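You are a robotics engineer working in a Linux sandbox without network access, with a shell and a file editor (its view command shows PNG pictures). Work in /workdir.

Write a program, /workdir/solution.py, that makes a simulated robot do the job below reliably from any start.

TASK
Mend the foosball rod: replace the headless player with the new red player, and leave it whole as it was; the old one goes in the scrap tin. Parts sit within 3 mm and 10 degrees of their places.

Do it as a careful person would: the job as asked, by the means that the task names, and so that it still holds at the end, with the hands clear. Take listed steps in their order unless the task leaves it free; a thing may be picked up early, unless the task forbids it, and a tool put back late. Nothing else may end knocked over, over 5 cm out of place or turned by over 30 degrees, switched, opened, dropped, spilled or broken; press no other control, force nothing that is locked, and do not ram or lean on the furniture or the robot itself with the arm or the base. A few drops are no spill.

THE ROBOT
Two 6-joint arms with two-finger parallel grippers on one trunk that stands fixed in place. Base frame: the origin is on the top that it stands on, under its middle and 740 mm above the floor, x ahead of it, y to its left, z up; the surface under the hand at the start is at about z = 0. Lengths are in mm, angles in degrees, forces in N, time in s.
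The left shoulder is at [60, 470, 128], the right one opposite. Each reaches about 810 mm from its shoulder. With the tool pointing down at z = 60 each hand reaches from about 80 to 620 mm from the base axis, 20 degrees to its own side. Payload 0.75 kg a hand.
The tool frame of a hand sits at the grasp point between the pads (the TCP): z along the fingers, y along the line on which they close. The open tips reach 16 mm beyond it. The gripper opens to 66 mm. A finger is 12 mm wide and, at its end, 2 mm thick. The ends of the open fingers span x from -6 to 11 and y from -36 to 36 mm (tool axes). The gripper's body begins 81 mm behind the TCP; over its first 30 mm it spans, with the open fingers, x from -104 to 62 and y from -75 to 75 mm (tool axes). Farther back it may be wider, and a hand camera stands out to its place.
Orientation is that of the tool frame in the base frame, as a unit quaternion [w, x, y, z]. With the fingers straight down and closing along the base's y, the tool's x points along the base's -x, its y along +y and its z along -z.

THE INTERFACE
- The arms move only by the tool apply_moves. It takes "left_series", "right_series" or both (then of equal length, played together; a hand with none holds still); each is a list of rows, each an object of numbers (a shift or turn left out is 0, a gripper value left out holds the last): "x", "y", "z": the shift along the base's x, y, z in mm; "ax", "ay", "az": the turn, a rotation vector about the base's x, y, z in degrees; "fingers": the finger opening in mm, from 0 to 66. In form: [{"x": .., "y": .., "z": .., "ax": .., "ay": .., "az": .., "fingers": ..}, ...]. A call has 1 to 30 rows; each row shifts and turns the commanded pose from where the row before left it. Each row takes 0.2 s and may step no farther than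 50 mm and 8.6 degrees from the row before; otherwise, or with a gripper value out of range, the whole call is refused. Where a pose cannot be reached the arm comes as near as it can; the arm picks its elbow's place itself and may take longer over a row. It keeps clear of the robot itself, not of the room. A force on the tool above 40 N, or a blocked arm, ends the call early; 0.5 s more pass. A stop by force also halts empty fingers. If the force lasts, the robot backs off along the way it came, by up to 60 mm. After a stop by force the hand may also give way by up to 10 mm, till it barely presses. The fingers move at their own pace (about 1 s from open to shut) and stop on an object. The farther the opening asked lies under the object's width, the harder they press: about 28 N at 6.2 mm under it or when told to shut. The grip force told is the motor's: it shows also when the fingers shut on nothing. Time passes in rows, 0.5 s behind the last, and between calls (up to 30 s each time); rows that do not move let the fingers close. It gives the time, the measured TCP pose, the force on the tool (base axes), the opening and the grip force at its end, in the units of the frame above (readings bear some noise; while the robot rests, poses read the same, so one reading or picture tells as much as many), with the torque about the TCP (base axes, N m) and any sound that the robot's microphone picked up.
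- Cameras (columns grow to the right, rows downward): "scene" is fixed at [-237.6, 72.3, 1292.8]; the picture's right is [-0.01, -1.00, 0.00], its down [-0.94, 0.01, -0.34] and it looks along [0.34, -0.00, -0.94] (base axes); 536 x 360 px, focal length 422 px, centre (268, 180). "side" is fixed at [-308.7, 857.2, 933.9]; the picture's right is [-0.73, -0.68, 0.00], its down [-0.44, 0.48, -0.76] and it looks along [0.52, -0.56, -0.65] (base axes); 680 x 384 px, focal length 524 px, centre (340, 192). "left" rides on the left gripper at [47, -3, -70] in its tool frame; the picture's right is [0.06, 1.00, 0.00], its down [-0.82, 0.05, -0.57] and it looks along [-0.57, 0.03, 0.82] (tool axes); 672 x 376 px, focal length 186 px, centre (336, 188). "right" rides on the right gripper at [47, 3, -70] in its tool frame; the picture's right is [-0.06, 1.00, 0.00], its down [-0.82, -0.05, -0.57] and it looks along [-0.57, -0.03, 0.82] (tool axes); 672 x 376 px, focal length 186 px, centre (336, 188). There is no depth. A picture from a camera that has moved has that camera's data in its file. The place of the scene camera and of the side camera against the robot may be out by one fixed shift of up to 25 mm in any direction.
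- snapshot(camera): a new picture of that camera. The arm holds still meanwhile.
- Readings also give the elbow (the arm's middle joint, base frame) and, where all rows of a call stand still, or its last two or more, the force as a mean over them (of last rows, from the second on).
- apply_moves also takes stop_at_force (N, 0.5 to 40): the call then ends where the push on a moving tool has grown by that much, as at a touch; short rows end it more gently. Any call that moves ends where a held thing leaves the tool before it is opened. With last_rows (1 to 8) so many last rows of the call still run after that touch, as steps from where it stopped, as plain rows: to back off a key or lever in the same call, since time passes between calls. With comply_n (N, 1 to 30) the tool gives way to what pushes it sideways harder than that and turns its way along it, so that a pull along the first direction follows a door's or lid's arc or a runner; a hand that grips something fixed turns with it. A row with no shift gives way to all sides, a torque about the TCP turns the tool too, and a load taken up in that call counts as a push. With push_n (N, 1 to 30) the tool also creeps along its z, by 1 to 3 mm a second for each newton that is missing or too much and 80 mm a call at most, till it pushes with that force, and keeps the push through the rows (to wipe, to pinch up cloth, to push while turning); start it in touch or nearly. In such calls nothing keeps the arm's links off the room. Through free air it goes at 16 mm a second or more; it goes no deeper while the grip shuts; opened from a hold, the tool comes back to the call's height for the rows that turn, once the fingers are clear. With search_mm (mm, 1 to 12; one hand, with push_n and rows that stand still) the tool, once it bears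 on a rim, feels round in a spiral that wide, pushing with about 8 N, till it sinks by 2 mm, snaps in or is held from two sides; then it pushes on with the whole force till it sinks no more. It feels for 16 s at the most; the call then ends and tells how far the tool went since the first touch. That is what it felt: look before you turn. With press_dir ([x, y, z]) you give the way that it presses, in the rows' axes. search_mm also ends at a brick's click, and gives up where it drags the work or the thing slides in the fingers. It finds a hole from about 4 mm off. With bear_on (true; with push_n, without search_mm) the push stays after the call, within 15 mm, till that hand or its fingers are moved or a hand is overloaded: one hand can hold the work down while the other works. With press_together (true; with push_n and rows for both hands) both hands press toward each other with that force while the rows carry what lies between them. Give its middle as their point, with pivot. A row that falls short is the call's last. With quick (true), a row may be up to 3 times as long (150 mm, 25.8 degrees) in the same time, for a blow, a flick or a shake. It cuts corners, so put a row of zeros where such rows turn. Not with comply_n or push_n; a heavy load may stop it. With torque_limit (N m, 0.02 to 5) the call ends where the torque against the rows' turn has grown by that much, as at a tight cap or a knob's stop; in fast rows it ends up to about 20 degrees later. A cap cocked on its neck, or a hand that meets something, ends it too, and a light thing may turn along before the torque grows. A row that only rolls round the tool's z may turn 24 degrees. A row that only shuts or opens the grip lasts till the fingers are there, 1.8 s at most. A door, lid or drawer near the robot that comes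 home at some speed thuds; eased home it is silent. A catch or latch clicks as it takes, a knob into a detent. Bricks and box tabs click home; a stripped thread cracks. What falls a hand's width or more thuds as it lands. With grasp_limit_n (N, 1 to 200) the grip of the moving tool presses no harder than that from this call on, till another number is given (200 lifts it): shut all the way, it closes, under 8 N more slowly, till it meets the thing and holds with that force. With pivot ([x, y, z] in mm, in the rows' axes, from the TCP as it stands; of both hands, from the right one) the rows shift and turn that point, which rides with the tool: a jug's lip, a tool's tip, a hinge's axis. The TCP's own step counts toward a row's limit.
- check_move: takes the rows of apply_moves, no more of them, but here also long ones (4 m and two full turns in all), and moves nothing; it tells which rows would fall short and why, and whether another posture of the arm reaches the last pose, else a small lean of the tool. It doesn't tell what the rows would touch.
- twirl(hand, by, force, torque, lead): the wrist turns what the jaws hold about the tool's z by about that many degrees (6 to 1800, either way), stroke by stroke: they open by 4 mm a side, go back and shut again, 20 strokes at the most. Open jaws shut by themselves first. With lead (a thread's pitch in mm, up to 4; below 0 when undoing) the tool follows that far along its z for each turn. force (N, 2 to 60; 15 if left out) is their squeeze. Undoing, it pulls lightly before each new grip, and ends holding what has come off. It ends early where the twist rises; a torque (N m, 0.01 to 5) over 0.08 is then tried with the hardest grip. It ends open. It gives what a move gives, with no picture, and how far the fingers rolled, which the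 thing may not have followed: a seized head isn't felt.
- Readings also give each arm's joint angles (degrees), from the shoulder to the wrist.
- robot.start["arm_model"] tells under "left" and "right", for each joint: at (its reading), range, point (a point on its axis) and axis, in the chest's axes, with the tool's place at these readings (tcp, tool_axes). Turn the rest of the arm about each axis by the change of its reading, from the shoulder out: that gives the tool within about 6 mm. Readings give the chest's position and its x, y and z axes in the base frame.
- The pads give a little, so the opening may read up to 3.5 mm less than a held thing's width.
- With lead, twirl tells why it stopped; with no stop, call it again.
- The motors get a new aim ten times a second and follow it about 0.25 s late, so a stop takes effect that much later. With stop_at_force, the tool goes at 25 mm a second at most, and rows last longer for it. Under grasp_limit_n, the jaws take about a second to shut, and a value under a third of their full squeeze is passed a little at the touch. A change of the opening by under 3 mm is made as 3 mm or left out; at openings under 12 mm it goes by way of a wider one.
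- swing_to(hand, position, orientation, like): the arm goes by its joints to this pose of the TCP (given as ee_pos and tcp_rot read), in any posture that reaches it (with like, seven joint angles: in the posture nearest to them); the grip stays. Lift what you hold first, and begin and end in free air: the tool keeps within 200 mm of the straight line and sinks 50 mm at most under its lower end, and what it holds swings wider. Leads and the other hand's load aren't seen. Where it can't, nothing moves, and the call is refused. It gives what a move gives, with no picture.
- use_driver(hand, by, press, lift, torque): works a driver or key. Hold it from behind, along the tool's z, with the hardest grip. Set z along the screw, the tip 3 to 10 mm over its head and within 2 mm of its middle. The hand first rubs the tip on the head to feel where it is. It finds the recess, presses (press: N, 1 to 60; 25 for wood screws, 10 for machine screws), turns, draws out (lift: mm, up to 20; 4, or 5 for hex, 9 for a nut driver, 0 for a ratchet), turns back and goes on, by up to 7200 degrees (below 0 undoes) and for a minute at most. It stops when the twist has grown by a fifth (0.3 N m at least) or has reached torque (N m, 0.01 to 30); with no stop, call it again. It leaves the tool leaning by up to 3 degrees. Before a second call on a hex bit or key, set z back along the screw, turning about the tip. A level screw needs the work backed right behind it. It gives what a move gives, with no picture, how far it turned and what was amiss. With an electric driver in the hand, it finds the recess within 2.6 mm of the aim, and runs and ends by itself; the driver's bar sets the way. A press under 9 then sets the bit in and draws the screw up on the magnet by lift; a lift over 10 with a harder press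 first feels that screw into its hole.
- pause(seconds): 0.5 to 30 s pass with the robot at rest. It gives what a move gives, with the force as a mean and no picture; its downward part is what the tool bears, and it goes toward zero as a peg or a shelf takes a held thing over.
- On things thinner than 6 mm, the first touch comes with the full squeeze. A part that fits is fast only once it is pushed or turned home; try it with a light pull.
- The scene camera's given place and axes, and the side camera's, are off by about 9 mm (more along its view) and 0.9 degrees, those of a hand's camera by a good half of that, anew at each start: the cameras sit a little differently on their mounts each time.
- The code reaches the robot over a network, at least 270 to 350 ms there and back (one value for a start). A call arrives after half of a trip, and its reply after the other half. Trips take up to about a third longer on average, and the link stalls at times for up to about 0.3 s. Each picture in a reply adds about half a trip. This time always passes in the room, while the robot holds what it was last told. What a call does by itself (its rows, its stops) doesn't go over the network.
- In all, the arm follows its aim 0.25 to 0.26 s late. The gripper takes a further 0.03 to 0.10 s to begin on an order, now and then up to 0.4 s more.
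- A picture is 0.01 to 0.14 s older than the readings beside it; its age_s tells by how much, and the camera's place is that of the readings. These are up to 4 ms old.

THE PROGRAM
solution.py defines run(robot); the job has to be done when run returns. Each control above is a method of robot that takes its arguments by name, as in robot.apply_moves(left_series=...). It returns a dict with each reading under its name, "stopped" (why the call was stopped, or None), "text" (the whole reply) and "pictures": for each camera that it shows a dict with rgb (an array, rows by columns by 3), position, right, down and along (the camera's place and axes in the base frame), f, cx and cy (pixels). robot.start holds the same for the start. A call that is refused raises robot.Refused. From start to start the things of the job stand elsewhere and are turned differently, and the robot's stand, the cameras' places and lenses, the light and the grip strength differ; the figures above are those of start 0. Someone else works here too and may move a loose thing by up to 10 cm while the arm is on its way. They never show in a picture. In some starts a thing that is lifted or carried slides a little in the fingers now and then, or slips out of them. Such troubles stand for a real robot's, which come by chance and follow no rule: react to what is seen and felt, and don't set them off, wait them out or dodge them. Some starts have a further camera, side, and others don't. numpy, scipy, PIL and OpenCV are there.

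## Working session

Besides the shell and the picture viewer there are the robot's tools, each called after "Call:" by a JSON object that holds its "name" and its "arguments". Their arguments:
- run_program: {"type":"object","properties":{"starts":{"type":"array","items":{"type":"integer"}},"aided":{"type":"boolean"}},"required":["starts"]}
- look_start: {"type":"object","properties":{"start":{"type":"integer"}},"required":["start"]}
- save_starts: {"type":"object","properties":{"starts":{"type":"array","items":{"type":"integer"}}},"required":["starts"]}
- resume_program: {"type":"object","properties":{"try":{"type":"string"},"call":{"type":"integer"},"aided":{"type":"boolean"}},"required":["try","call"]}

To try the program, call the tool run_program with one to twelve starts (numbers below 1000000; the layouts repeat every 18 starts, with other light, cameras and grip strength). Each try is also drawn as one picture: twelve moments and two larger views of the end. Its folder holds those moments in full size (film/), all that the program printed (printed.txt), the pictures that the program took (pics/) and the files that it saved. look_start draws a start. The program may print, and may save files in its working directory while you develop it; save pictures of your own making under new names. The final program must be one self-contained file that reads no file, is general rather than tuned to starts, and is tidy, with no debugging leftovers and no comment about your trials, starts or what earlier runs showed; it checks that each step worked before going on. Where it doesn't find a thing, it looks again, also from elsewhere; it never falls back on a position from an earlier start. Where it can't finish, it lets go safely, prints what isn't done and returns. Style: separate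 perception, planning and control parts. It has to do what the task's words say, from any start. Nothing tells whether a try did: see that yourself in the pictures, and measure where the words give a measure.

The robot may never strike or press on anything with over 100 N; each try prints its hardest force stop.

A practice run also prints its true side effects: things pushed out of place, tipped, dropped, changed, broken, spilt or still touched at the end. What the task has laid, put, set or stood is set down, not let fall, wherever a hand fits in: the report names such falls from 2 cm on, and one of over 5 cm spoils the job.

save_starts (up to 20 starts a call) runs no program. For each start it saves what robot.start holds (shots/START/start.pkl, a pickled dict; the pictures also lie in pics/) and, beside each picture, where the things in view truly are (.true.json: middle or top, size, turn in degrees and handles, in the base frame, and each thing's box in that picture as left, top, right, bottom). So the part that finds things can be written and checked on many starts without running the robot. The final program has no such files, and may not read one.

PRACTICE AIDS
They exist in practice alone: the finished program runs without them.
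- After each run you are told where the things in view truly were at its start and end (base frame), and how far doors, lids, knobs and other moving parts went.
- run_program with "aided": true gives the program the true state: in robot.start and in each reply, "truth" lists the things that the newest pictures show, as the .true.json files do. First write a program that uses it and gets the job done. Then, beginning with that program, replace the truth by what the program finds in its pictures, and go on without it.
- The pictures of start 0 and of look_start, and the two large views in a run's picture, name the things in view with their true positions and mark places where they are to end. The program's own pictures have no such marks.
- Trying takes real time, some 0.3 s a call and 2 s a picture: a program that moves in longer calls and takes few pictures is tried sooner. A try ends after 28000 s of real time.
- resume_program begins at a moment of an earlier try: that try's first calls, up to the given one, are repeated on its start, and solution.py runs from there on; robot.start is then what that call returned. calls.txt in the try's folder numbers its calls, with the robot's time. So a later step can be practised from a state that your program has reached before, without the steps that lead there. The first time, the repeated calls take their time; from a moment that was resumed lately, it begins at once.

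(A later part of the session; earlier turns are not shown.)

View /workdir/pics/m1.png

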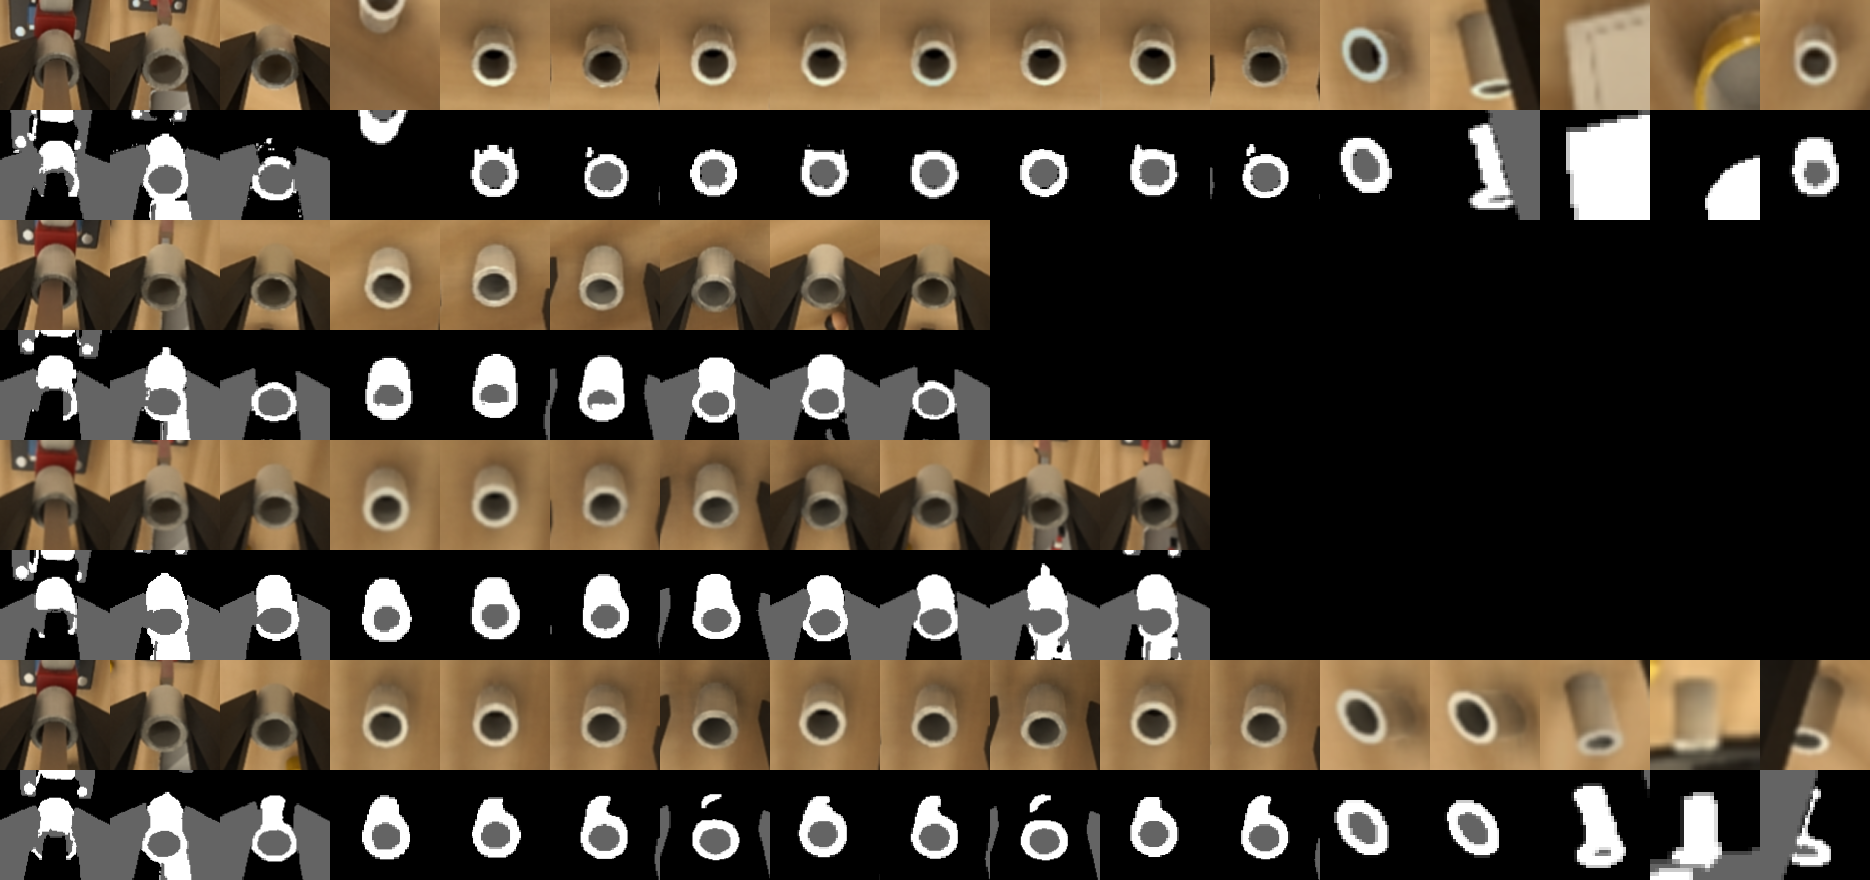

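```bash
cd /workdir; wc -l src/*.py; cat dev/build.sh; cat src/a_geom.py src/b_shapes.py
```

```text
  186 src/a_geom.py
  181 src/b_shapes.py
  428 src/c_vision.py
  246 src/d_world.py
  321 src/e_plan.py
  204 src/f_control.py
  381 src/g_job.py
 1947 total
#!/bin/bash
cd /workdir
cat src/[a-g]_*.py > /tmp/plain.py
if [ "$1" = plain ]; then cp /tmp/plain.py solution.py; else cat /tmp/plain.py dev/wrap.py > solution.py; fi
python3 -c "import ast;ast.parse(open('/workdir/solution.py').read())" && wc -l solution.py
"""Mend the foosball rod: swap the headless player for the new one.

Lengths are in mm and angles in degrees; poses are 4 x 4 matrices.
"""
import itertools
from contextlib import suppress
from functools import partial

import cv2
import numpy as np
from scipy.linalg import block_diag
from scipy.sparse.csgraph import dijkstra
from scipy.spatial import ConvexHull
from scipy.spatial.transform import Rotation


class Setback(Exception):
    """A step has not worked, and may be tried again."""


class NoWay(Setback):
    """The arm cannot get to a pose, and has not moved."""


class Trouble(Exception):
    """The job cannot be finished."""


RANDOM = np.random.default_rng(0)


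# ======================================================================
# Geometry
# ======================================================================

UP = np.array([0.0, 0.0, 1.0])


def pose(p=(0, 0, 0), R=None):
    T = np.eye(4)
    T[:3, 3] = p
    if R is not None:
        T[:3, :3] = R
    return T


def inv(T):
    return pose(-T[:3, :3].T @ T[:3, 3], T[:3, :3].T)


def apply(T, points):
    return np.asarray(points, float) @ T[:3, :3].T + T[:3, 3]


def rot(vector):
    return Rotation.from_rotvec(np.array(vector, float), degrees=True).as_matrix()


def rotvec(R):
    return Rotation.from_matrix(R).as_rotvec(degrees=True)


def spin(angle):
    return rot([0, 0, angle])


def turn_between(a, b):
    """The shortest turn, as a rotation vector, from one direction to another."""
    axis = np.cross(a, b)
    angle = np.degrees(np.arctan2(norm(axis), np.dot(a, b)))
    return angle * (axis / norm(axis) if norm(axis) > 1e-9 else np.array([1.0, 0.0, 0.0]))


def wrap(angle):
    return (angle + 180.0) % 360.0 - 180.0


def heading(vector):
    return float(np.degrees(np.arctan2(vector[1], vector[0])))


def norm(vector):
    return float(np.linalg.norm(vector))


def shifted(T, shift):
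    return pose(T[:3, 3] + shift, T[:3, :3])


def raised(T, height):
    return shifted(T, height * UP)


def backed(T, height):
    """The tool's pose after it has drawn back along its fingers, till it is so much higher."""
    return shifted(T, T[:3, 2] * height / T[2, 2])


def at_height(T, z):
    return raised(T, z - T[2, 3])


def apart(a, b):
    """The distance between two points, seen from above."""
    return norm(a[:2] - b[:2])


def step_between(A, B):
    """The shift and the turn, in the outer axes, that take pose A to pose B."""
    return np.r_[B[:3, 3] - A[:3, 3], rotvec(B[:3, :3] @ A[:3, :3].T)]


def stepped(T, step):
    return pose(T[:3, 3] + step[:3], rot(step[3:]) @ T[:3, :3])


def motion_about(frame, step):
    """The motion that shifts and turns frame by a step in its own axes."""
    return frame @ pose(step[:3], rot(step[3:])) @ inv(frame)


def cross_matrix(v):
    return np.array([[0, -v[2], v[1]], [v[2], 0, -v[0]], [-v[1], v[0], 0]])


def tool_axes(yaw, lean=0.0, roll=0.0):
    """Fingers down, the camera looking towards yaw; the tips lean that way, and roll to its left."""
    return spin(yaw) @ rot([roll, -lean, 0]) @ np.diag([-1.0, 1.0, -1.0])


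class Kinematics:
    """The six working joints of one arm, in the base frame."""

    JOINTS = [0, 1, 3, 4, 5, 6]

    def __init__(self, model, chest):
        self.zero = np.array(model["at"])[self.JOINTS]
        self.limits = np.array(model["range"])[self.JOINTS]
        self.points = apply(chest, np.array(model["point"])[self.JOINTS])
        axes = np.array(model["axis"])[self.JOINTS] @ chest[:3, :3].T
        self.axes = axes / np.linalg.norm(axes, axis=1, keepdims=True)
        tool = Rotation.from_matrix(np.array(model["tool_axes"]).T).as_matrix()
        self.tool = chest @ pose(model["tcp"], tool)
        self.shoulder, elbow, wrist = self.points[[1, 2, 4]]
        self.wrist = apply(inv(self.tool), wrist)
        self.reach = 0.98 * (norm(elbow - self.shoulder) + norm(wrist - elbow))

    def chain(self, q):
        """The tool's pose, its Jacobian (per degree) and a point of each joint."""
        turns = Rotation.from_rotvec(self.axes * (q - self.zero)[:, None], degrees=True)
        T, axes, points = np.eye(4), [], []
        for axis, point, R in zip(self.axes, self.points, turns.as_matrix()):
            axes.append(T[:3, :3] @ axis)
            points.append(apply(T, point))
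            T = T @ pose(point - R @ point, R)
        T = T @ self.tool
        axes, points = np.array(axes), np.array(points)
        return T, np.vstack([np.radians(np.cross(axes, T[:3, 3] - points)).T, axes.T]), points

    def forward(self, q):
        return self.chain(q)[0]

    def inverse(self, T, seed):
        """The joint angles near seed that give pose T, or None."""
        q = np.array(seed, float)
        for _ in range(40):
            now, J, _ = self.chain(q)
            miss = step_between(now, T)
            if np.abs(miss).max() < 0.002:
                return q
            change = np.linalg.solve(J.T @ J + 1e-5 * np.eye(6), J.T @ miss)
            q += change * min(1.0, 20.0 / np.abs(change).max())
        return None

    def solve(self, T):
        """The joint angles for pose T with the elbow up, well within their ranges, or None."""
        out = apply(T, self.wrist) - self.shoulder
        if norm(out) > self.reach:
            return None
        roll = wrap(heading(T[:3, 1]) - 90 - heading(out))
        q = self.inverse(T, [heading(out) * self.axes[0, 2], 0, 80, 0, 90, roll * self.axes[5, 2]])
        return q if q is not None and self.margin(q) > 6 and q[4] > 8 else None

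    def margin(self, q):
        """How far the nearest joint is from the end of its range."""
        return float(np.minimum(q - self.limits[:, 0], self.limits[:, 1] - q).min())


# ======================================================================
# Shapes
# ======================================================================

COLOURS = {"wood": (175, 135, 85), "red": (165, 46, 36), "white": (205, 195, 175), "black": (42, 38, 35),
           "yellow": (195, 160, 32), "blue": (50, 85, 120), "steel": (190, 185, 180), "grey": (62, 60, 58),
           "skin": (200, 145, 100), "handle": (130, 90, 45), "mirror": (125, 120, 112), "tin": (140, 135, 125)}


class Solid:
    """A convex piece of one colour. A rough one only hides what lies behind it."""

    def __init__(self, points, colour, rough=False, planes=None):
        self.points, self.colour, self.rough = np.asarray(points, float), colour, rough
        if planes is None:
            planes = np.unique(ConvexHull(self.points).equations.round(5), axis=0)
        self.planes = planes
        self.middle = self.points.mean(axis=0)
        self.radius = np.linalg.norm(self.points - self.middle, axis=1).max()

    def moved(self, T):
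        normals = self.planes[:, :3] @ T[:3, :3].T
        planes = np.c_[normals, self.planes[:, 3] - normals @ T[:3, 3]]
        return Solid(apply(T, self.points), self.colour, self.rough, planes)

    def skin(self, spacing):
        """Points on and just under the surface."""
        low, high = self.points.min(axis=0), self.points.max(axis=0)
        grid = lattice(*(np.linspace(a, b, int((b - a) / spacing) + 2) for a, b in zip(low, high)))
        outside = (grid @ self.planes[:, :3].T + self.planes[:, 3]).max(axis=1)
        return grid[(outside < 1.5) & (outside > -spacing / 2)]


def lattice(*axes):
    return np.stack(np.meshgrid(*axes, indexing="ij"), axis=-1).reshape(-1, len(axes)).astype(float)


def placed(solids, T):
    return [solid.moved(T) for solid in solids]


def skin(solids, spacing=8.0):
    return np.vstack([solid.skin(spacing) for solid in solids])


def block(low, high, colour, rounding=0.0, rough=False):
    low, high = np.array(low, float), np.array(high, float)
    signs = lattice((-1, 1), (-1, 1), (-1, 1))
    ways = (signs[1:] + 1) / 2
    ways /= np.linalg.norm(ways, axis=1, keepdims=True)
    corner = (high - low) / 2 - rounding + rounding * ways
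    return Solid(np.unique(((low + high) / 2 + signs[:, None] * corner).reshape(-1, 3), axis=0), colour, rough)


def turned(profile, colour, at=(0, 0, 0), sides=24, rough=False):
    """A solid of revolution about z, from (radius, z) pairs."""
    a = np.arange(sides) * 2 * np.pi / sides
    rings = [np.c_[r * np.cos(a), r * np.sin(a), np.full(sides, z)] for r, z in profile]
    return Solid(np.vstack(rings) + at, colour, rough)


def dome(middle, radius, start, colour):
    """The part of a ball that lies beyond latitude start, its pole towards x."""
    angles = np.radians(np.linspace(start, 90, 7))
    ball = turned(zip(radius * np.cos(angles), radius * np.sin(angles)), colour, sides=16)
    return ball.moved(pose(middle, rot([0, 90, 0])))


TIP = 16.0  # how far the fingers reach beyond the tool's point
PINCH = 12.0  # where along them they bear on a part
WEDGE = np.array([(4.95, 0, TIP), (4.95, 1.5, TIP), (-4.95, 0, TIP), (-4.95, 1.5, TIP), (13.2, 19.6, -25),
                  (-26.8, 6.06, -45), (14, 6.06, -45), (-8, 19.6, -25), (0, 30, -45)])
KNUCKLE = np.array([(11, 14, -10), (14, 50, -22), (22, 50, -40), (22, 6, -35), (-26, 5.5, -42), (-17, 50, -30),
                    (-10, 14, -10), (-35, 7, -70), (-25, 60, -70), (25, 60, -60), (25, 7, -60)])
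FINGERS = {side: [Solid(WEDGE * [1, side, 1], "black"), Solid(KNUCKLE * [1, side, 1], "black", rough=True)]
           for side in (-1, 1)}


def fingers_at(gap):
    return [solid.moved(pose([0, side * gap / 2, 0])) for side in (-1, 1) for solid in FINGERS[side]]


HEAD = np.array([22.8, 0, 14])


def figure(head):
    """A player: its bore is the z axis, its underside z = 0, its head towards x."""
    solids = [block((-14, -9.3, 0), (10.8, 9.3, 28), "red", 1),
              block((-28, -7.4, 4), (-12, 7.4, 24), "white", 2.5),
              block((-49, -4.85, 8.55), (-26, 4.85, 19.45), "red", 2),
              block((-57, -6.75, 0.2), (-47.3, 6.75, 27.8), "black", 1.5)]
    if head:
        solids += [dome(HEAD, 9.1, -90, "skin"), dome(HEAD, 9.4, 19.7, "black")]
    return solids


def tube(radius, height, chamfer, bore, colour):
    profile = [(radius - chamfer, 0), (radius, chamfer), (radius, height - chamfer), (radius - chamfer, height)]
    return [turned(profile, colour), mouth(bore, height, rough=True), mouth(bore, 0, rough=True)]


def mouth(radius, z, colour="black", rough=False):
    """The opening of a round bore."""
    return turned([(radius, z - 0.05), (radius, z + 0.05)], colour, rough=rough)


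class Kind:
    """One sort of part. The first solid is its body, with the bore along z.

    pinch is the height on it at which it is gripped, and topples are the
    turns that take it from upright to the other ways in which it can lie.
    """

    def __init__(self, solids, pinch, topples, soft=False):
        self.solids, self.pinch, self.soft, self.colour = solids, pinch, soft, solids[0].colour
        length, self.width, self.height = np.ptp(solids[0].points, axis=0)
        self.round, self.reversible = length < self.width + 1, len(topples) == 1
        self.skin = skin(solids)
        self.corners = np.vstack([solid.points for solid in solids])
        self.box = np.array([self.corners.min(axis=0), self.corners.max(axis=0)])
        self.middle = np.array([0, 0, self.height / 2])
        self.rests = [rot(turn) for turn in [(0, 0, 0), *topples]]

    def pinched(self, gap):
        """Its solids between fingers that close along y to this gap."""
        if not self.soft:
            return self.solids
        scale = [1, min(1.0, (gap + 0.6) / self.width), 1]
        return [Solid(solid.points * scale, solid.colour, solid.rough) for solid in self.solids]

    def resting(self, spot, R):
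        """Its pose when it is turned by R and touches the level of spot, its middle over that."""
        T = pose(spot - R @ self.middle, R)
        return raised(T, spot[2] - apply(T, self.corners)[:, 2].min())

    def ups(self, R, near):
        """With its axes at R, the directions that point up in the ways that it can rest; upright comes first."""
        bore = R[:, 2]
        side = near - (near @ bore) * bore
        return [bore, *([side / max(norm(side), 1e-9)] if self.round else [R[:, 1], -R[:, 1]]), -bore]

    def settled(self, spot, R):
        """The pose in which it comes to rest on spot when it is let go with its axes at R."""
        up = max(self.ups(R, UP), key=lambda direction: direction[2])
        return self.resting(spot, rot(turn_between(up, UP)) @ R)


PLAYER = Kind(figure(True), 17.0, [(90, 0, 0)])
HEADLESS = Kind(figure(False), 16.0, [(90, 0, 0)])
SPACER = Kind(tube(9, 26, 1, 6.5, "white"), 12.0, [(0, 90, 0)])
BUFFER = Kind(tube(12.5, 14, 2.1, 6.2, "black"), 8.5, [(0, 90, 0)], soft=True)
CAP = Kind([turned([(10.35, 0), (10.35, 18.6), (7.6, 22)], "yellow"), mouth(5.7, 0)],
           10.0, [(0, 90, 0), (0, 180, 0)])

# The rod's axis is z, the table is z = 0 and the players' heads point towards x.
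ROD_TOP = 240.5
PLATE = np.array([59.6, 44.5, 7.35])
VICE = [block(PLATE * [-1, -1, 0], PLATE, "grey"),
        *(turned([(6.1, 0), (3.7, 2)], "steel", (x, y, 7.35), 12) for x in (-47.2, 47.2) for y in (-32, 32)),
        *(block((x - 9.3, -21.7, 7.35), (x + 9.3, 21.7, 39.6), "blue", 2) for x in (-20.3, 20.3)),
        turned([(14, 7), (14, 55), (10, 62)], "handle", rough=True),
        block((-4, -4, 62), (4, 4, ROD_TOP), "mirror", rough=True)]
STACK = [("lower buffer", BUFFER, 62.0), ("lowest player", PLAYER, 76.0), ("lower spacer", SPACER, 104.0),
         ("headless player", HEADLESS, 130.0), ("upper spacer", SPACER, 158.0), ("top player", PLAYER, 184.0),
         ("upper buffer", BUFFER, 212.0), ("end cap", CAP, 227.0)]
VICE_SKIN = skin(VICE)
WHOLE_ROD = VICE + [solid for _, kind, seat in STACK for solid in placed(kind.solids, pose(seat * UP))]

TIN = np.array([75.0, 55.0, 28.0])  # its upper corner
TIN_FLOOR = 4.0
TIN_OUTSIDE = [block(TIN * [-1, -1, 0], TIN, "tin", 6)]
TIN_SHEETS = [block(low, high, "tin", rough=True).moved(pose(R=spin(yaw))) for yaw in (0, 180) for low, high in (
    ((72, -55, 0), TIN), ((-75, 52, 0), TIN), ((0, -55, 0), (75, 55, TIN_FLOOR - 1)))]
TIN_RIM = lattice(np.linspace(-75, 75, 19), np.linspace(-55, 55, 15), (12, 28))
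TIN_RIM = TIN_RIM[(np.abs(TIN_RIM[:, :2]) == TIN[:2]).any(axis=1)]

# The robot's mast and the bases of its arms, with a margin.
TRUNK = [turned([(radius, 0), (radius, height)], "tin", (x, y, 0), 12, rough=True) for x, y, radius, height in (
    (0, 0, 62, 100), (0, 0, 35, 400), (60, 470, 105, 22), (60, 470, 62, 150), (60, -470, 105, 22), (60, -470, 62, 150))]
```

```bash
cd /workdir; cat src/c_vision.py
```

```text
# ======================================================================
# Perception
# ======================================================================

class View:
    """A picture, with its colours balanced on the table, and the pose of its camera."""

    # For each label: its darkest and brightest shade, and how closely it keeps its hue.
    LABELS = {"wood": (0.42, 1.6, 1.5), "red": (0.33, 1.6, 1), "white": (0.45, 1.7, 1),
              "black": (0.1, 1.9, 1), "yellow": (0.4, 1.5, 1), "blue": (0.45, 2.0, 1)}
    PASSES_FOR = {"steel": ["white"], "grey": ["black"], "skin": ["wood"], "tin": ["white", "black", "blue"]}

    def __init__(self, picture):
        axes = np.c_[picture["right"], picture["down"], picture["along"]]
        self.pose = pose(picture["position"], Rotation.from_matrix(axes).as_matrix())
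        self.focal = picture["f"]
        self.centre = np.array([picture["cx"] - 0.5, picture["cy"] - 0.5])
        self.image = cv2.GaussianBlur(picture["rgb"].astype(np.float32), (0, 0), 0.6)
        self.size = np.array(self.image.shape[1::-1])
        self.labels, self.masks = None, {}
        self.reading = self.hand = self.fingers = self.anchored = None  # for a hand's camera
        self.balance()

    def balance(self):
        pixels = lattice(np.arange(4, self.size[0], 8), np.arange(4, self.size[1], 8))
        spots, colours = self.on_plane(pixels, 0), self.image[tuple(pixels.astype(int).T[::-1])]
        table = ((np.abs(spots[:, :2] - [250, 0]) < [300, 550]).all(axis=1)
                 & (colours[:, 0] > 1.2 * colours[:, 2]) & (colours[:, 1] > 60))
        if table.sum() > 30:
            self.image *= COLOURS["wood"] / np.median(colours[table], axis=0)

    def label(self):
        """Gives each pixel its nearest colour. White in the shade is only paler than the wood round it."""
        misses, names = [], list(self.LABELS)
        for name, (darkest, brightest, strictness) in self.LABELS.items():
            rgb = np.float32(COLOURS[name])
            shade = np.clip(self.image @ rgb / (rgb @ rgb), darkest, brightest)
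            misses.append(strictness * np.linalg.norm(self.image - shade[..., None] * rgb, axis=-1))
        labels = np.argmin(misses, axis=0)
        red, _, blue = np.moveaxis(self.image, -1, 0)
        tint, wood = (red - blue) / (red + blue + 10), np.float32(labels == names.index("wood"))
        usual = cv2.GaussianBlur(tint * wood, (0, 0), 14) / (cv2.GaussianBlur(wood, (0, 0), 14) + 1e-3)
        pale = (wood > 0) & (tint < 0.78 * usual) | (labels == names.index("white"))
        pale = cv2.morphologyEx(np.uint8(pale), cv2.MORPH_OPEN, np.ones((3, 3), np.uint8))
        return np.where(pale, names.index("white"), labels)

    def mask(self, colour):
        """1 where the picture shows this colour, else 0."""
        if self.labels is None:
            self.labels = self.label()
        if colour not in self.masks:
            wanted = [list(self.LABELS).index(name) for name in self.PASSES_FOR.get(colour, [colour])]
            self.masks[colour] = np.isin(self.labels, wanted).astype(np.float32)
        return self.masks[colour]

    def inward(self, points):
        return (np.asarray(points, float) - self.pose[:3, 3]) @ self.pose[:3, :3]

    def project(self, points):
        P = self.inward(points)
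        return P[..., :2] / np.maximum(P[..., 2:], 1.0) * self.focal + self.centre

    def rays(self, pixels):
        return np.c_[(pixels - self.centre) / self.focal, np.ones(len(pixels))] @ self.pose[:3, :3].T

    def on_plane(self, pixels, z):
        """Where the rays of these pixels meet the level z."""
        rays, eye = self.rays(np.atleast_2d(pixels)), self.pose[:3, 3]
        return eye + rays * (abs(z - eye[2]) / np.maximum(-rays[:, 2], 1e-3))[:, None]

    def inside(self, pixels, border=3):
        return ((pixels > border) & (pixels < self.size - 1 - border)).all(axis=-1)

    def cast(self, solids, pixels):
        """For each pixel, which solid it shows (-1 for none) and how deep."""
        rays, eye = self.rays(pixels), self.pose[:3, 3]
        units = rays / np.linalg.norm(rays, axis=1, keepdims=True)
        depth, who = np.full(len(rays), np.inf), np.full(len(rays), -1)
        for k, solid in enumerate(solids):
            to = solid.middle - eye
            near = np.flatnonzero(to @ to - (units @ to) ** 2 < solid.radius ** 2)
            if not len(near):
                continue
            rate = rays[near] @ solid.planes[:, :3].T
            rate[rate == 0] = 1e-12
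            t = -(solid.planes[:, :3] @ eye + solid.planes[:, 3]) / rate
            enter = np.where(rate < 0, t, 0).max(axis=1)
            hit = (enter < np.where(rate > 0, t, np.inf).min(axis=1)) & (enter < depth[near]) & (enter > 0)
            depth[near[hit]], who[near[hit]] = enter[hit], k
        return who, depth

    def shows(self, points, solids):
        """Which of the points are in the picture and not hidden by the solids."""
        pixels, depth = self.project(points), self.inward(points)[:, 2]
        return self.inside(pixels) & (depth > 10) & (self.cast(solids, pixels)[1] > depth)

    def blobs(self, colour, z, least, most, others=()):
        """The places, at height z, of patches of a colour between these areas, largest first."""
        mask = self.mask(colour).astype(np.uint8)
        if others:
            pixels = np.c_[columns, rows]
            who, depth = self.cast(others, pixels)
            alike = [colour in self.PASSES_FOR.get(solid.colour, [solid.colour]) for solid in others]
            known = np.array([*alike, False])[who] | (depth < self.inward(self.on_plane(pixels, z))[:, 2])
            mask[rows[known], columns[known]] = 0
            mask = cv2.morphologyEx(mask, cv2.MORPH_OPEN, np.ones((2, 2), np.uint8))
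        _, _, stats, middles = cv2.connectedComponentsWithStats(mask)
        if len(stats) < 2:
            return np.zeros((0, 3))
        spots, counts = self.on_plane(middles[1:], z), stats[1:, cv2.CC_STAT_AREA]
        depth, distance = self.inward(spots)[:, 2], np.linalg.norm(spots - self.pose[:3, 3], axis=1)
        areas = counts * depth ** 3 / distance / self.focal ** 2
        fits = (counts > 3) & (areas > least) & (areas < most) & (np.abs(spots[:, :2] - [250, 0]) < [450, 750]).all(1)
        return spots[fits][np.argsort(-areas[fits])]


def sample(image, pixels, border=cv2.BORDER_REPLICATE):
    pixels = np.clip(pixels, -9999, 9999).astype(np.float32)
    return cv2.remap(image, pixels[..., 0], pixels[..., 1], cv2.INTER_LINEAR, borderMode=border)


class Sketch:
    """The coloured points that a body shows to a camera, and a ring of table round it."""

    def __init__(self, view, solids, others=()):
        self.view, self.groups, self.shown = view, [], 0.0
        corners = np.vstack([solid.points for solid in solids])
        if view.inward(corners)[:, 2].min() < 10:
            return
        low, high = view.project(corners).min(axis=0), view.project(corners).max(axis=0)
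        pitch = max(np.sqrt(np.prod(high - low)) / 30, 0.7)
        axes = [np.arange(a - 5 * pitch, b + 5 * pitch, pitch) for a, b in zip(low, high)]
        pixels = lattice(*axes)
        who, depth = view.cast(solids, pixels)
        body = who >= 0
        cover = view.cast(others, pixels)[1]
        seen = body & view.inside(pixels, 0) & (cover > depth)
        if seen.sum() < 6:
            return
        self.shown = seen.sum() / body.sum()

        away = cv2.distanceTransform(np.uint8(~body).reshape(len(axes[0]), -1), cv2.DIST_L2, 3).ravel()
        ring = (away > 1.2) & (away < 4.6) & view.inside(pixels, 0) & np.isinf(cover)
        points = view.pose[:3, 3] + view.rays(pixels) * np.where(body, depth, depth[seen].mean())[:, None]
        colours = np.array(["" if solid.rough else solid.colour for solid in solids])[who]
        for colour in sorted(set(colours[seen]) - {""}):
            self.groups.append((colour, points[seen & (colours == colour)]))
        self.weights = np.sqrt([len(group) for _, group in self.groups])
        self.weights /= self.weights.sum()
        self.ring = points[ring]

    def agreement(self, motions):
        """How well body and ring match the picture after each of these motions."""
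        def share(colour, points):
            moved = points @ motions[:, :3, :3].transpose(0, 2, 1) + motions[:, None, :3, 3]
            return sample(self.view.mask(colour), self.view.project(moved), cv2.BORDER_CONSTANT).mean(axis=1)

        if not self.groups:
            return np.zeros((2, len(motions)))
        body = self.weights @ [share(*group) for group in self.groups]
        return np.array([body, share("wood", self.ring) if len(self.ring) > 5 else body])

    def scores(self, motions):
        body, ring = self.agreement(motions)
        return body * (0.4 + 0.6 * ring)

    def score(self):
        return float(self.scores(np.eye(4)[None])[0])

    def slide(self, frame, spread, rounds=6):
        """The motion, within about spread along and about frame's axes, that scores best."""
        mean, width, count = np.zeros(6), np.array(spread, float), 120
        for _ in range(rounds):
            steps = mean + width * RANDOM.standard_normal((count, 6))
            moves = np.tile(np.eye(4), (count, 1, 1))
            moves[:, :3, :3], moves[:, :3, 3] = rot(steps[:, 3:]), steps[:, :3]
            scores = self.scores(frame @ moves @ inv(frame)) - 0.004 * ((steps / spread) ** 2).sum(axis=1)
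            best = steps[np.argsort(-scores)[:12]]
            mean, width = best.mean(axis=0), 0.25 * width + 0.8 * best.std(axis=0)
        return motion_about(frame, mean)


class Outline:
    """Points on the visible outlines of some solids, and the change of colour across them."""

    def __init__(self, view, solids, others=(), spacing=2.0):
        rims = [(np.zeros(0, int), np.zeros((0, 3)), np.zeros((0, 2)))]
        for k, solid in enumerate(solids):
            if not solid.rough and view.inward(solid.points)[:, 2].min() > 10:
                points, normals = self.rim(view, solid, spacing)
                rims.append((np.full(len(points), k), points, normals))
        who, points, normals = (np.concatenate(column) for column in zip(*rims))
        pixels = view.project(points)
        seen = view.inside(pixels)
        who, points, normals, pixels = who[seen], points[seen], normals[seen], pixels[seen]

        scene = [*solids, *others]
        hits, depths = view.cast(scene, np.vstack([pixels + d * normals for d in (-1.5, -0.1, 1.5)]))
        (within, at, beyond), depth = hits.reshape(3, -1), depths.reshape(3, -1)[2]
        names = np.array([solid.colour for solid in scene] + ["wood"])
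        colours = np.array([COLOURS[name] for name in names], float)
        change, contrast = self.telling_apart(colours[who], colours[beyond])
        seen = ((within == who) & (at == who) & (depth > view.inward(points)[:, 2] - 1)
                & (contrast > 35) & (names[beyond] != "mirror"))
        self.points, self.normals, self.pixels = points[seen], normals[seen], pixels[seen]
        self.change, self.contrast = change[seen], contrast[seen]

    @staticmethod
    def telling_apart(inner, outer):
        """The way through colour space from inner to outer: by hue, which shadows keep, unless one is dark."""
        a, b = (np.linalg.norm(rgb, axis=1, keepdims=True) for rgb in (inner, outer))
        change = np.where(np.minimum(a, b) < 120, outer - inner, outer / b - inner / a)
        change /= np.linalg.norm(change, axis=1, keepdims=True) + 1e-9
        return change, (change * (outer - inner)).sum(axis=1)

    @staticmethod
    def rim(view, solid, spacing):
        pixels, depth = view.project(solid.points), view.inward(solid.points)[:, 2]
        i = cv2.convexHull(pixels.astype(np.float32), returnPoints=False)[:, 0]
        j = np.roll(i, -1)
        sides = pixels[j] - pixels[i]
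        lengths = np.linalg.norm(sides, axis=1) + 1e-9
        ends = np.r_[0, np.cumsum(lengths)]
        marks = np.arange(spacing / 2, ends[-1], spacing)
        side = np.searchsorted(ends, marks) - 1
        i, j, part = i[side], j[side], (marks - ends[side]) / lengths[side]
        part = (part * depth[i] / (part * depth[i] + (1 - part) * depth[j]))[:, None]
        normals = np.c_[sides[side, 1], -sides[side, 0]] / lengths[side, None]
        return solid.points[i] * (1 - part) + solid.points[j] * part, normals

    def find_edges(self, view, reach):
        """How far out along its normal each point's edge lies, and how clear it is."""
        t = np.arange(-reach - 1, reach + 1.01, 0.5)
        strips = sample(view.image, self.pixels[:, None] + t[:, None] * self.normals[:, None])
        profile = np.einsum("ntc,nc->nt", strips, self.change)
        slope, t = profile[:, 2:] - profile[:, :-2], t[1:-1]
        best = (slope * np.exp(-0.5 * (t / (1.2 * reach)) ** 2))[:, 1:-1].argmax(axis=1) + 1
        a, b, c = (slope[np.arange(len(best)), best + d] for d in (-1, 0, 1))
        offset = t[best] + 0.5 * np.clip(0.5 * (a - c) / np.minimum(a - 2 * b + c, -1e-6), -1, 1)
        return offset, np.clip(b / (0.12 * self.contrast), 0, 1) ** 2 * (b > 0.04 * self.contrast)


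class Fit:
    """Finds the motion that lays the outlines of some solids on the edges in a picture.

    slack says by how much they may be off, along and about the axes of frame;
    quality is the share of their outline that ends on edges.
    """

    def __init__(self, view, solids, frame, slack, others=(), reaches=(6, 4, 3, 2, 2)):
        self.motion, self.quality, self.count = np.eye(4), 0.0, 0
        self.information = np.zeros((6, 6))
        prior, now = np.diag(1.0 / np.square(np.array(slack, float))), frame
        for reach in reaches:
            outline = Outline(view, placed(solids, self.motion), others)
            self.count = len(outline.points)
            if self.count < 8:
                self.quality = 0.0
                return
            offset, clear = outline.find_edges(view, reach)
            normals, local = outline.normals, apply(inv(now), outline.points)
            goal = (outline.pixels * normals).sum(axis=1) + offset
            for narrowing in range(2, 6):
                points = apply(now, local)
                P = view.inward(points)
                miss = goal - (view.project(points) * normals).sum(axis=1)
                pull = np.c_[normals, -(normals * P[:, :2]).sum(axis=1) / P[:, 2]] * view.focal / P[:, 2:]
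                pull = pull @ view.pose[:3, :3].T @ now[:3, :3]
                J = np.c_[pull, np.radians(np.cross(local, pull))]
                weight = clear / (1 + (miss * narrowing / reach) ** 2) / max(1.0, reach / 3) ** 2
                self.information = J.T @ (J * weight[:, None])
                so_far = step_between(np.eye(4), inv(frame) @ now)
                change = np.linalg.solve(self.information + prior, J.T @ (weight * miss) - prior @ so_far)
                now = now @ pose(change[:3], rot(change[3:]))
            self.motion = now @ inv(frame)
            self.quality = float((clear * (np.abs(miss) < 1.0)).mean())


class Sighting:
    """A body's pose in one picture, found from a guess: by colours if that is rough, then by edges."""

    def __init__(self, view, solids, guess, frame, slack, others=(), spread=None):
        if spread is not None:
            motion = Sketch(view, placed(solids, guess), others).slide(frame, spread)
            guess, frame = motion @ guess, motion @ frame
        fit = Fit(view, placed(solids, guess), frame, slack, others)
        self.pose, self.quality = fit.motion @ guess, fit.quality
        sketch = Sketch(view, placed(solids, self.pose), others)
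        self.score, self.shown = sketch.score(), sketch.shown
        self.body = sketch.agreement(np.eye(4)[None])[0, 0]
        self.merit = (self.score + 0.5 * self.quality) / 1.5 if self.shown > 0.45 else 0.0


def best_of(sightings, least):
    best = max(sightings, key=lambda sighting: sighting.merit, default=None)
    return best if best is not None and best.merit > least else None


def likeliest(view, solids, poses, others=()):
    return max(poses, key=lambda T: Sketch(view, placed(solids, T), others).score())


def spot_stand(view, solids, yaws=range(0, 360, 45), others=()):
    """The vice with the rod, anywhere in a picture whose camera's pose is only roughly known."""
    caps, jaws = view.blobs("yellow", ROD_TOP, 120, 1200, others), view.blobs("blue", 30, 80, 4000, others)
    sightings = []
    for spot in [*caps[:3], *jaws[:3]]:
        poses = []
        for yaw in yaws:
            T = pose(spot * [1, 1, 0], spin(yaw))
            poses.append(Sketch(view, placed(solids, T), others).slide(raised(T, spot[2]), (12, 12, 6, 3, 3, 15), 4) @ T)
        T = likeliest(view, solids, poses, others)
        sightings.append(Sighting(view, solids, T, raised(T, 150), (10, 10, 10, 3, 3, 5), others, (4, 4, 5, 2, 2, 5)))
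    return best_of(sightings, 0.45)


def spot_tin(view, others=(), last=None):
    poses = [] if last is None else [last]
    for spot in view.blobs("white", 15, 3000, 22000, others)[:4]:
        turns = [pose(spot * [1, 1, 0], spin(yaw)) for yaw in range(0, 180, 20)]
        poses.append(likeliest(view, TIN_OUTSIDE, turns, others))
    slack, spread = (8, 8, 1, 0.1, 0.1, 4), (15, 15, 1, 0.1, 0.1, 8)
    return best_of([Sighting(view, TIN_OUTSIDE, T, T, slack, others, spread) for T in poses], 0.62)


def spot_lying(view, kind, T, others, rough):
    """A part that lies loose at about pose T."""
    yaw_slack = 0.01 if kind.round and abs(T[2, 2]) > 0.7 else 8
    slack, spread = (5, 5, 1, 0.01, 0.01, yaw_slack), (4, 4, 1, 0.01, 0.01, yaw_slack)
    return Sighting(view, kind.solids, T, pose(apply(T, kind.middle)), slack, others, spread if rough else None)


def spot_parts(view, kind, others, ground):
    """All parts of a kind that lie loose, in whatever way. ground(spot) is the point under a spot."""
    found, area = [], kind.width * kind.height
    for spot in view.blobs(kind.colour, kind.height / 2, 0.2 * area, 4 * area, others)[:8]:
        sightings = []
        for rest in kind.rests:
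            yaws = [0] if kind.round and abs(rest[2, 2]) > 0.7 else range(0, 360, 20)
            poses = [kind.resting(ground(spot), spin(yaw) @ rest) for yaw in yaws]
            sightings.append(spot_lying(view, kind, likeliest(view, kind.solids, poses, others), others, True))
        sightings[0].merit += 0.02
        found.append(best_of([seen for seen in sightings if seen.quality > 0.4], 0.6))
    return [seen for seen in found if seen]


def fit_mount(view, told, gap):
    """The hand camera's true pose on the hand, from how it sees the fingers, and how well that fits."""
    view.pose, best = told, None
    for shift in ([0, 0, 0], [6, 0, 0], [-6, 0, 0], [0, 0, 7], [0, 0, -7], [0, 6, 0], [0, -6, 0]):
        fit = Fit(view, placed(fingers_at(gap), pose(shift)), np.eye(4), (15, 15, 15, 0.05, 0.05, 0.05),
                  reaches=(25, 20, 14, 10, 6, 4, 3, 2))
        if best is None or fit.quality > best[1]:
            best = inv(fit.motion @ pose(shift)) @ told, fit.quality
        if best[1] > 0.75:
            break
    return best


class Calibration:
    """Learns where the fingers truly are, against the vice, for a reading of the arm.

    A Gaussian process: offsets of the joints, of the tool and of the vice's
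    assumed place, and a remainder that changes slowly with the pose.
    """

    SPREAD = np.array([0.5, 0.5, 0.5, 2.5, 2.5, 2.5, 4, 3, 3, 1, 1, 1, 30, 30, 1, 0.2, 0.2, 10])
    REMAINDER = np.array([1.0, 1.0, 1.0, 0.25, 0.25, 0.25])
    NOISE = np.array([0.15, 0.15, 0.2, 0.05, 0.05, 0.05])

    def __init__(self, kin):
        self.kin, self.vice, self.sights = kin, np.zeros(3), []
        self.basis = self.places = self.weights = None

    def restart(self, vice):
        self.vice, self.sights = vice, []

    def features(self, read, q):
        tool, world = np.kron(np.eye(2), read[:3, :3]), np.eye(6)
        world[:3, 3:] = -np.radians(cross_matrix(read[:3, 3] - self.vice))
        place = np.r_[read[:3, 3] / 120.0, read[:3, :3].ravel() / 1.2]
        return np.hstack([self.kin.chain(q)[1], tool, world]) * self.SPREAD, place

    def covariance(self, basis, places):
        near = np.exp(-0.5 * ((places[:, None] - self.places) ** 2).sum(axis=2))
        return basis @ self.basis.T + np.kron(near, np.diag(self.REMAINDER ** 2))

    def learn(self, read, q, true, information):
        noise = np.linalg.inv(information + 1e-4 * np.eye(6)) + np.diag(self.NOISE ** 2)
        self.sights = self.sights[:10] + self.sights[10:][-50:] + [(read, q, true, noise)]
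        self.update()

    def update(self):
        bases, places = zip(*(self.features(read, q) for read, q, _, _ in self.sights))
        self.basis, self.places = np.vstack(bases), np.array(places)
        K = self.covariance(self.basis, self.places) + block_diag(*(sight[3] for sight in self.sights))
        self.weights = np.linalg.solve(K, np.concatenate([step_between(s[0], s[2]) for s in self.sights]))

    def recentre(self):
        """Moves the frame onto the robot's own, and returns that motion."""
        x, y, _, _, _, yaw = (self.SPREAD * (self.basis.T @ self.weights))[-6:]
        motion = inv(motion_about(pose(self.vice), np.array([x, y, 0, 0, 0, yaw])))
        self.vice = apply(motion, self.vice)
        self.sights = [(read, q, motion @ true, noise) for read, q, true, noise in self.sights]
        self.update()
        return motion

    def error(self, read, q):
        if not self.sights:
            return np.zeros(6)
        basis, place = self.features(read, q)
        return self.covariance(basis, place[None]) @ self.weights

    def true(self, read, q):
        return stepped(read, self.error(read, q))

    def reading(self, true, q):
        """The pose and joint angles, near q, that are read when the hand is at pose true."""
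        read = true
        for _ in range(3):
            q = self.kin.inverse(read, q)
            if q is None:
                raise NoWay("a pose is out of the arm's reach")
            read = stepped(true, -self.error(read, q))
        return read, q
```

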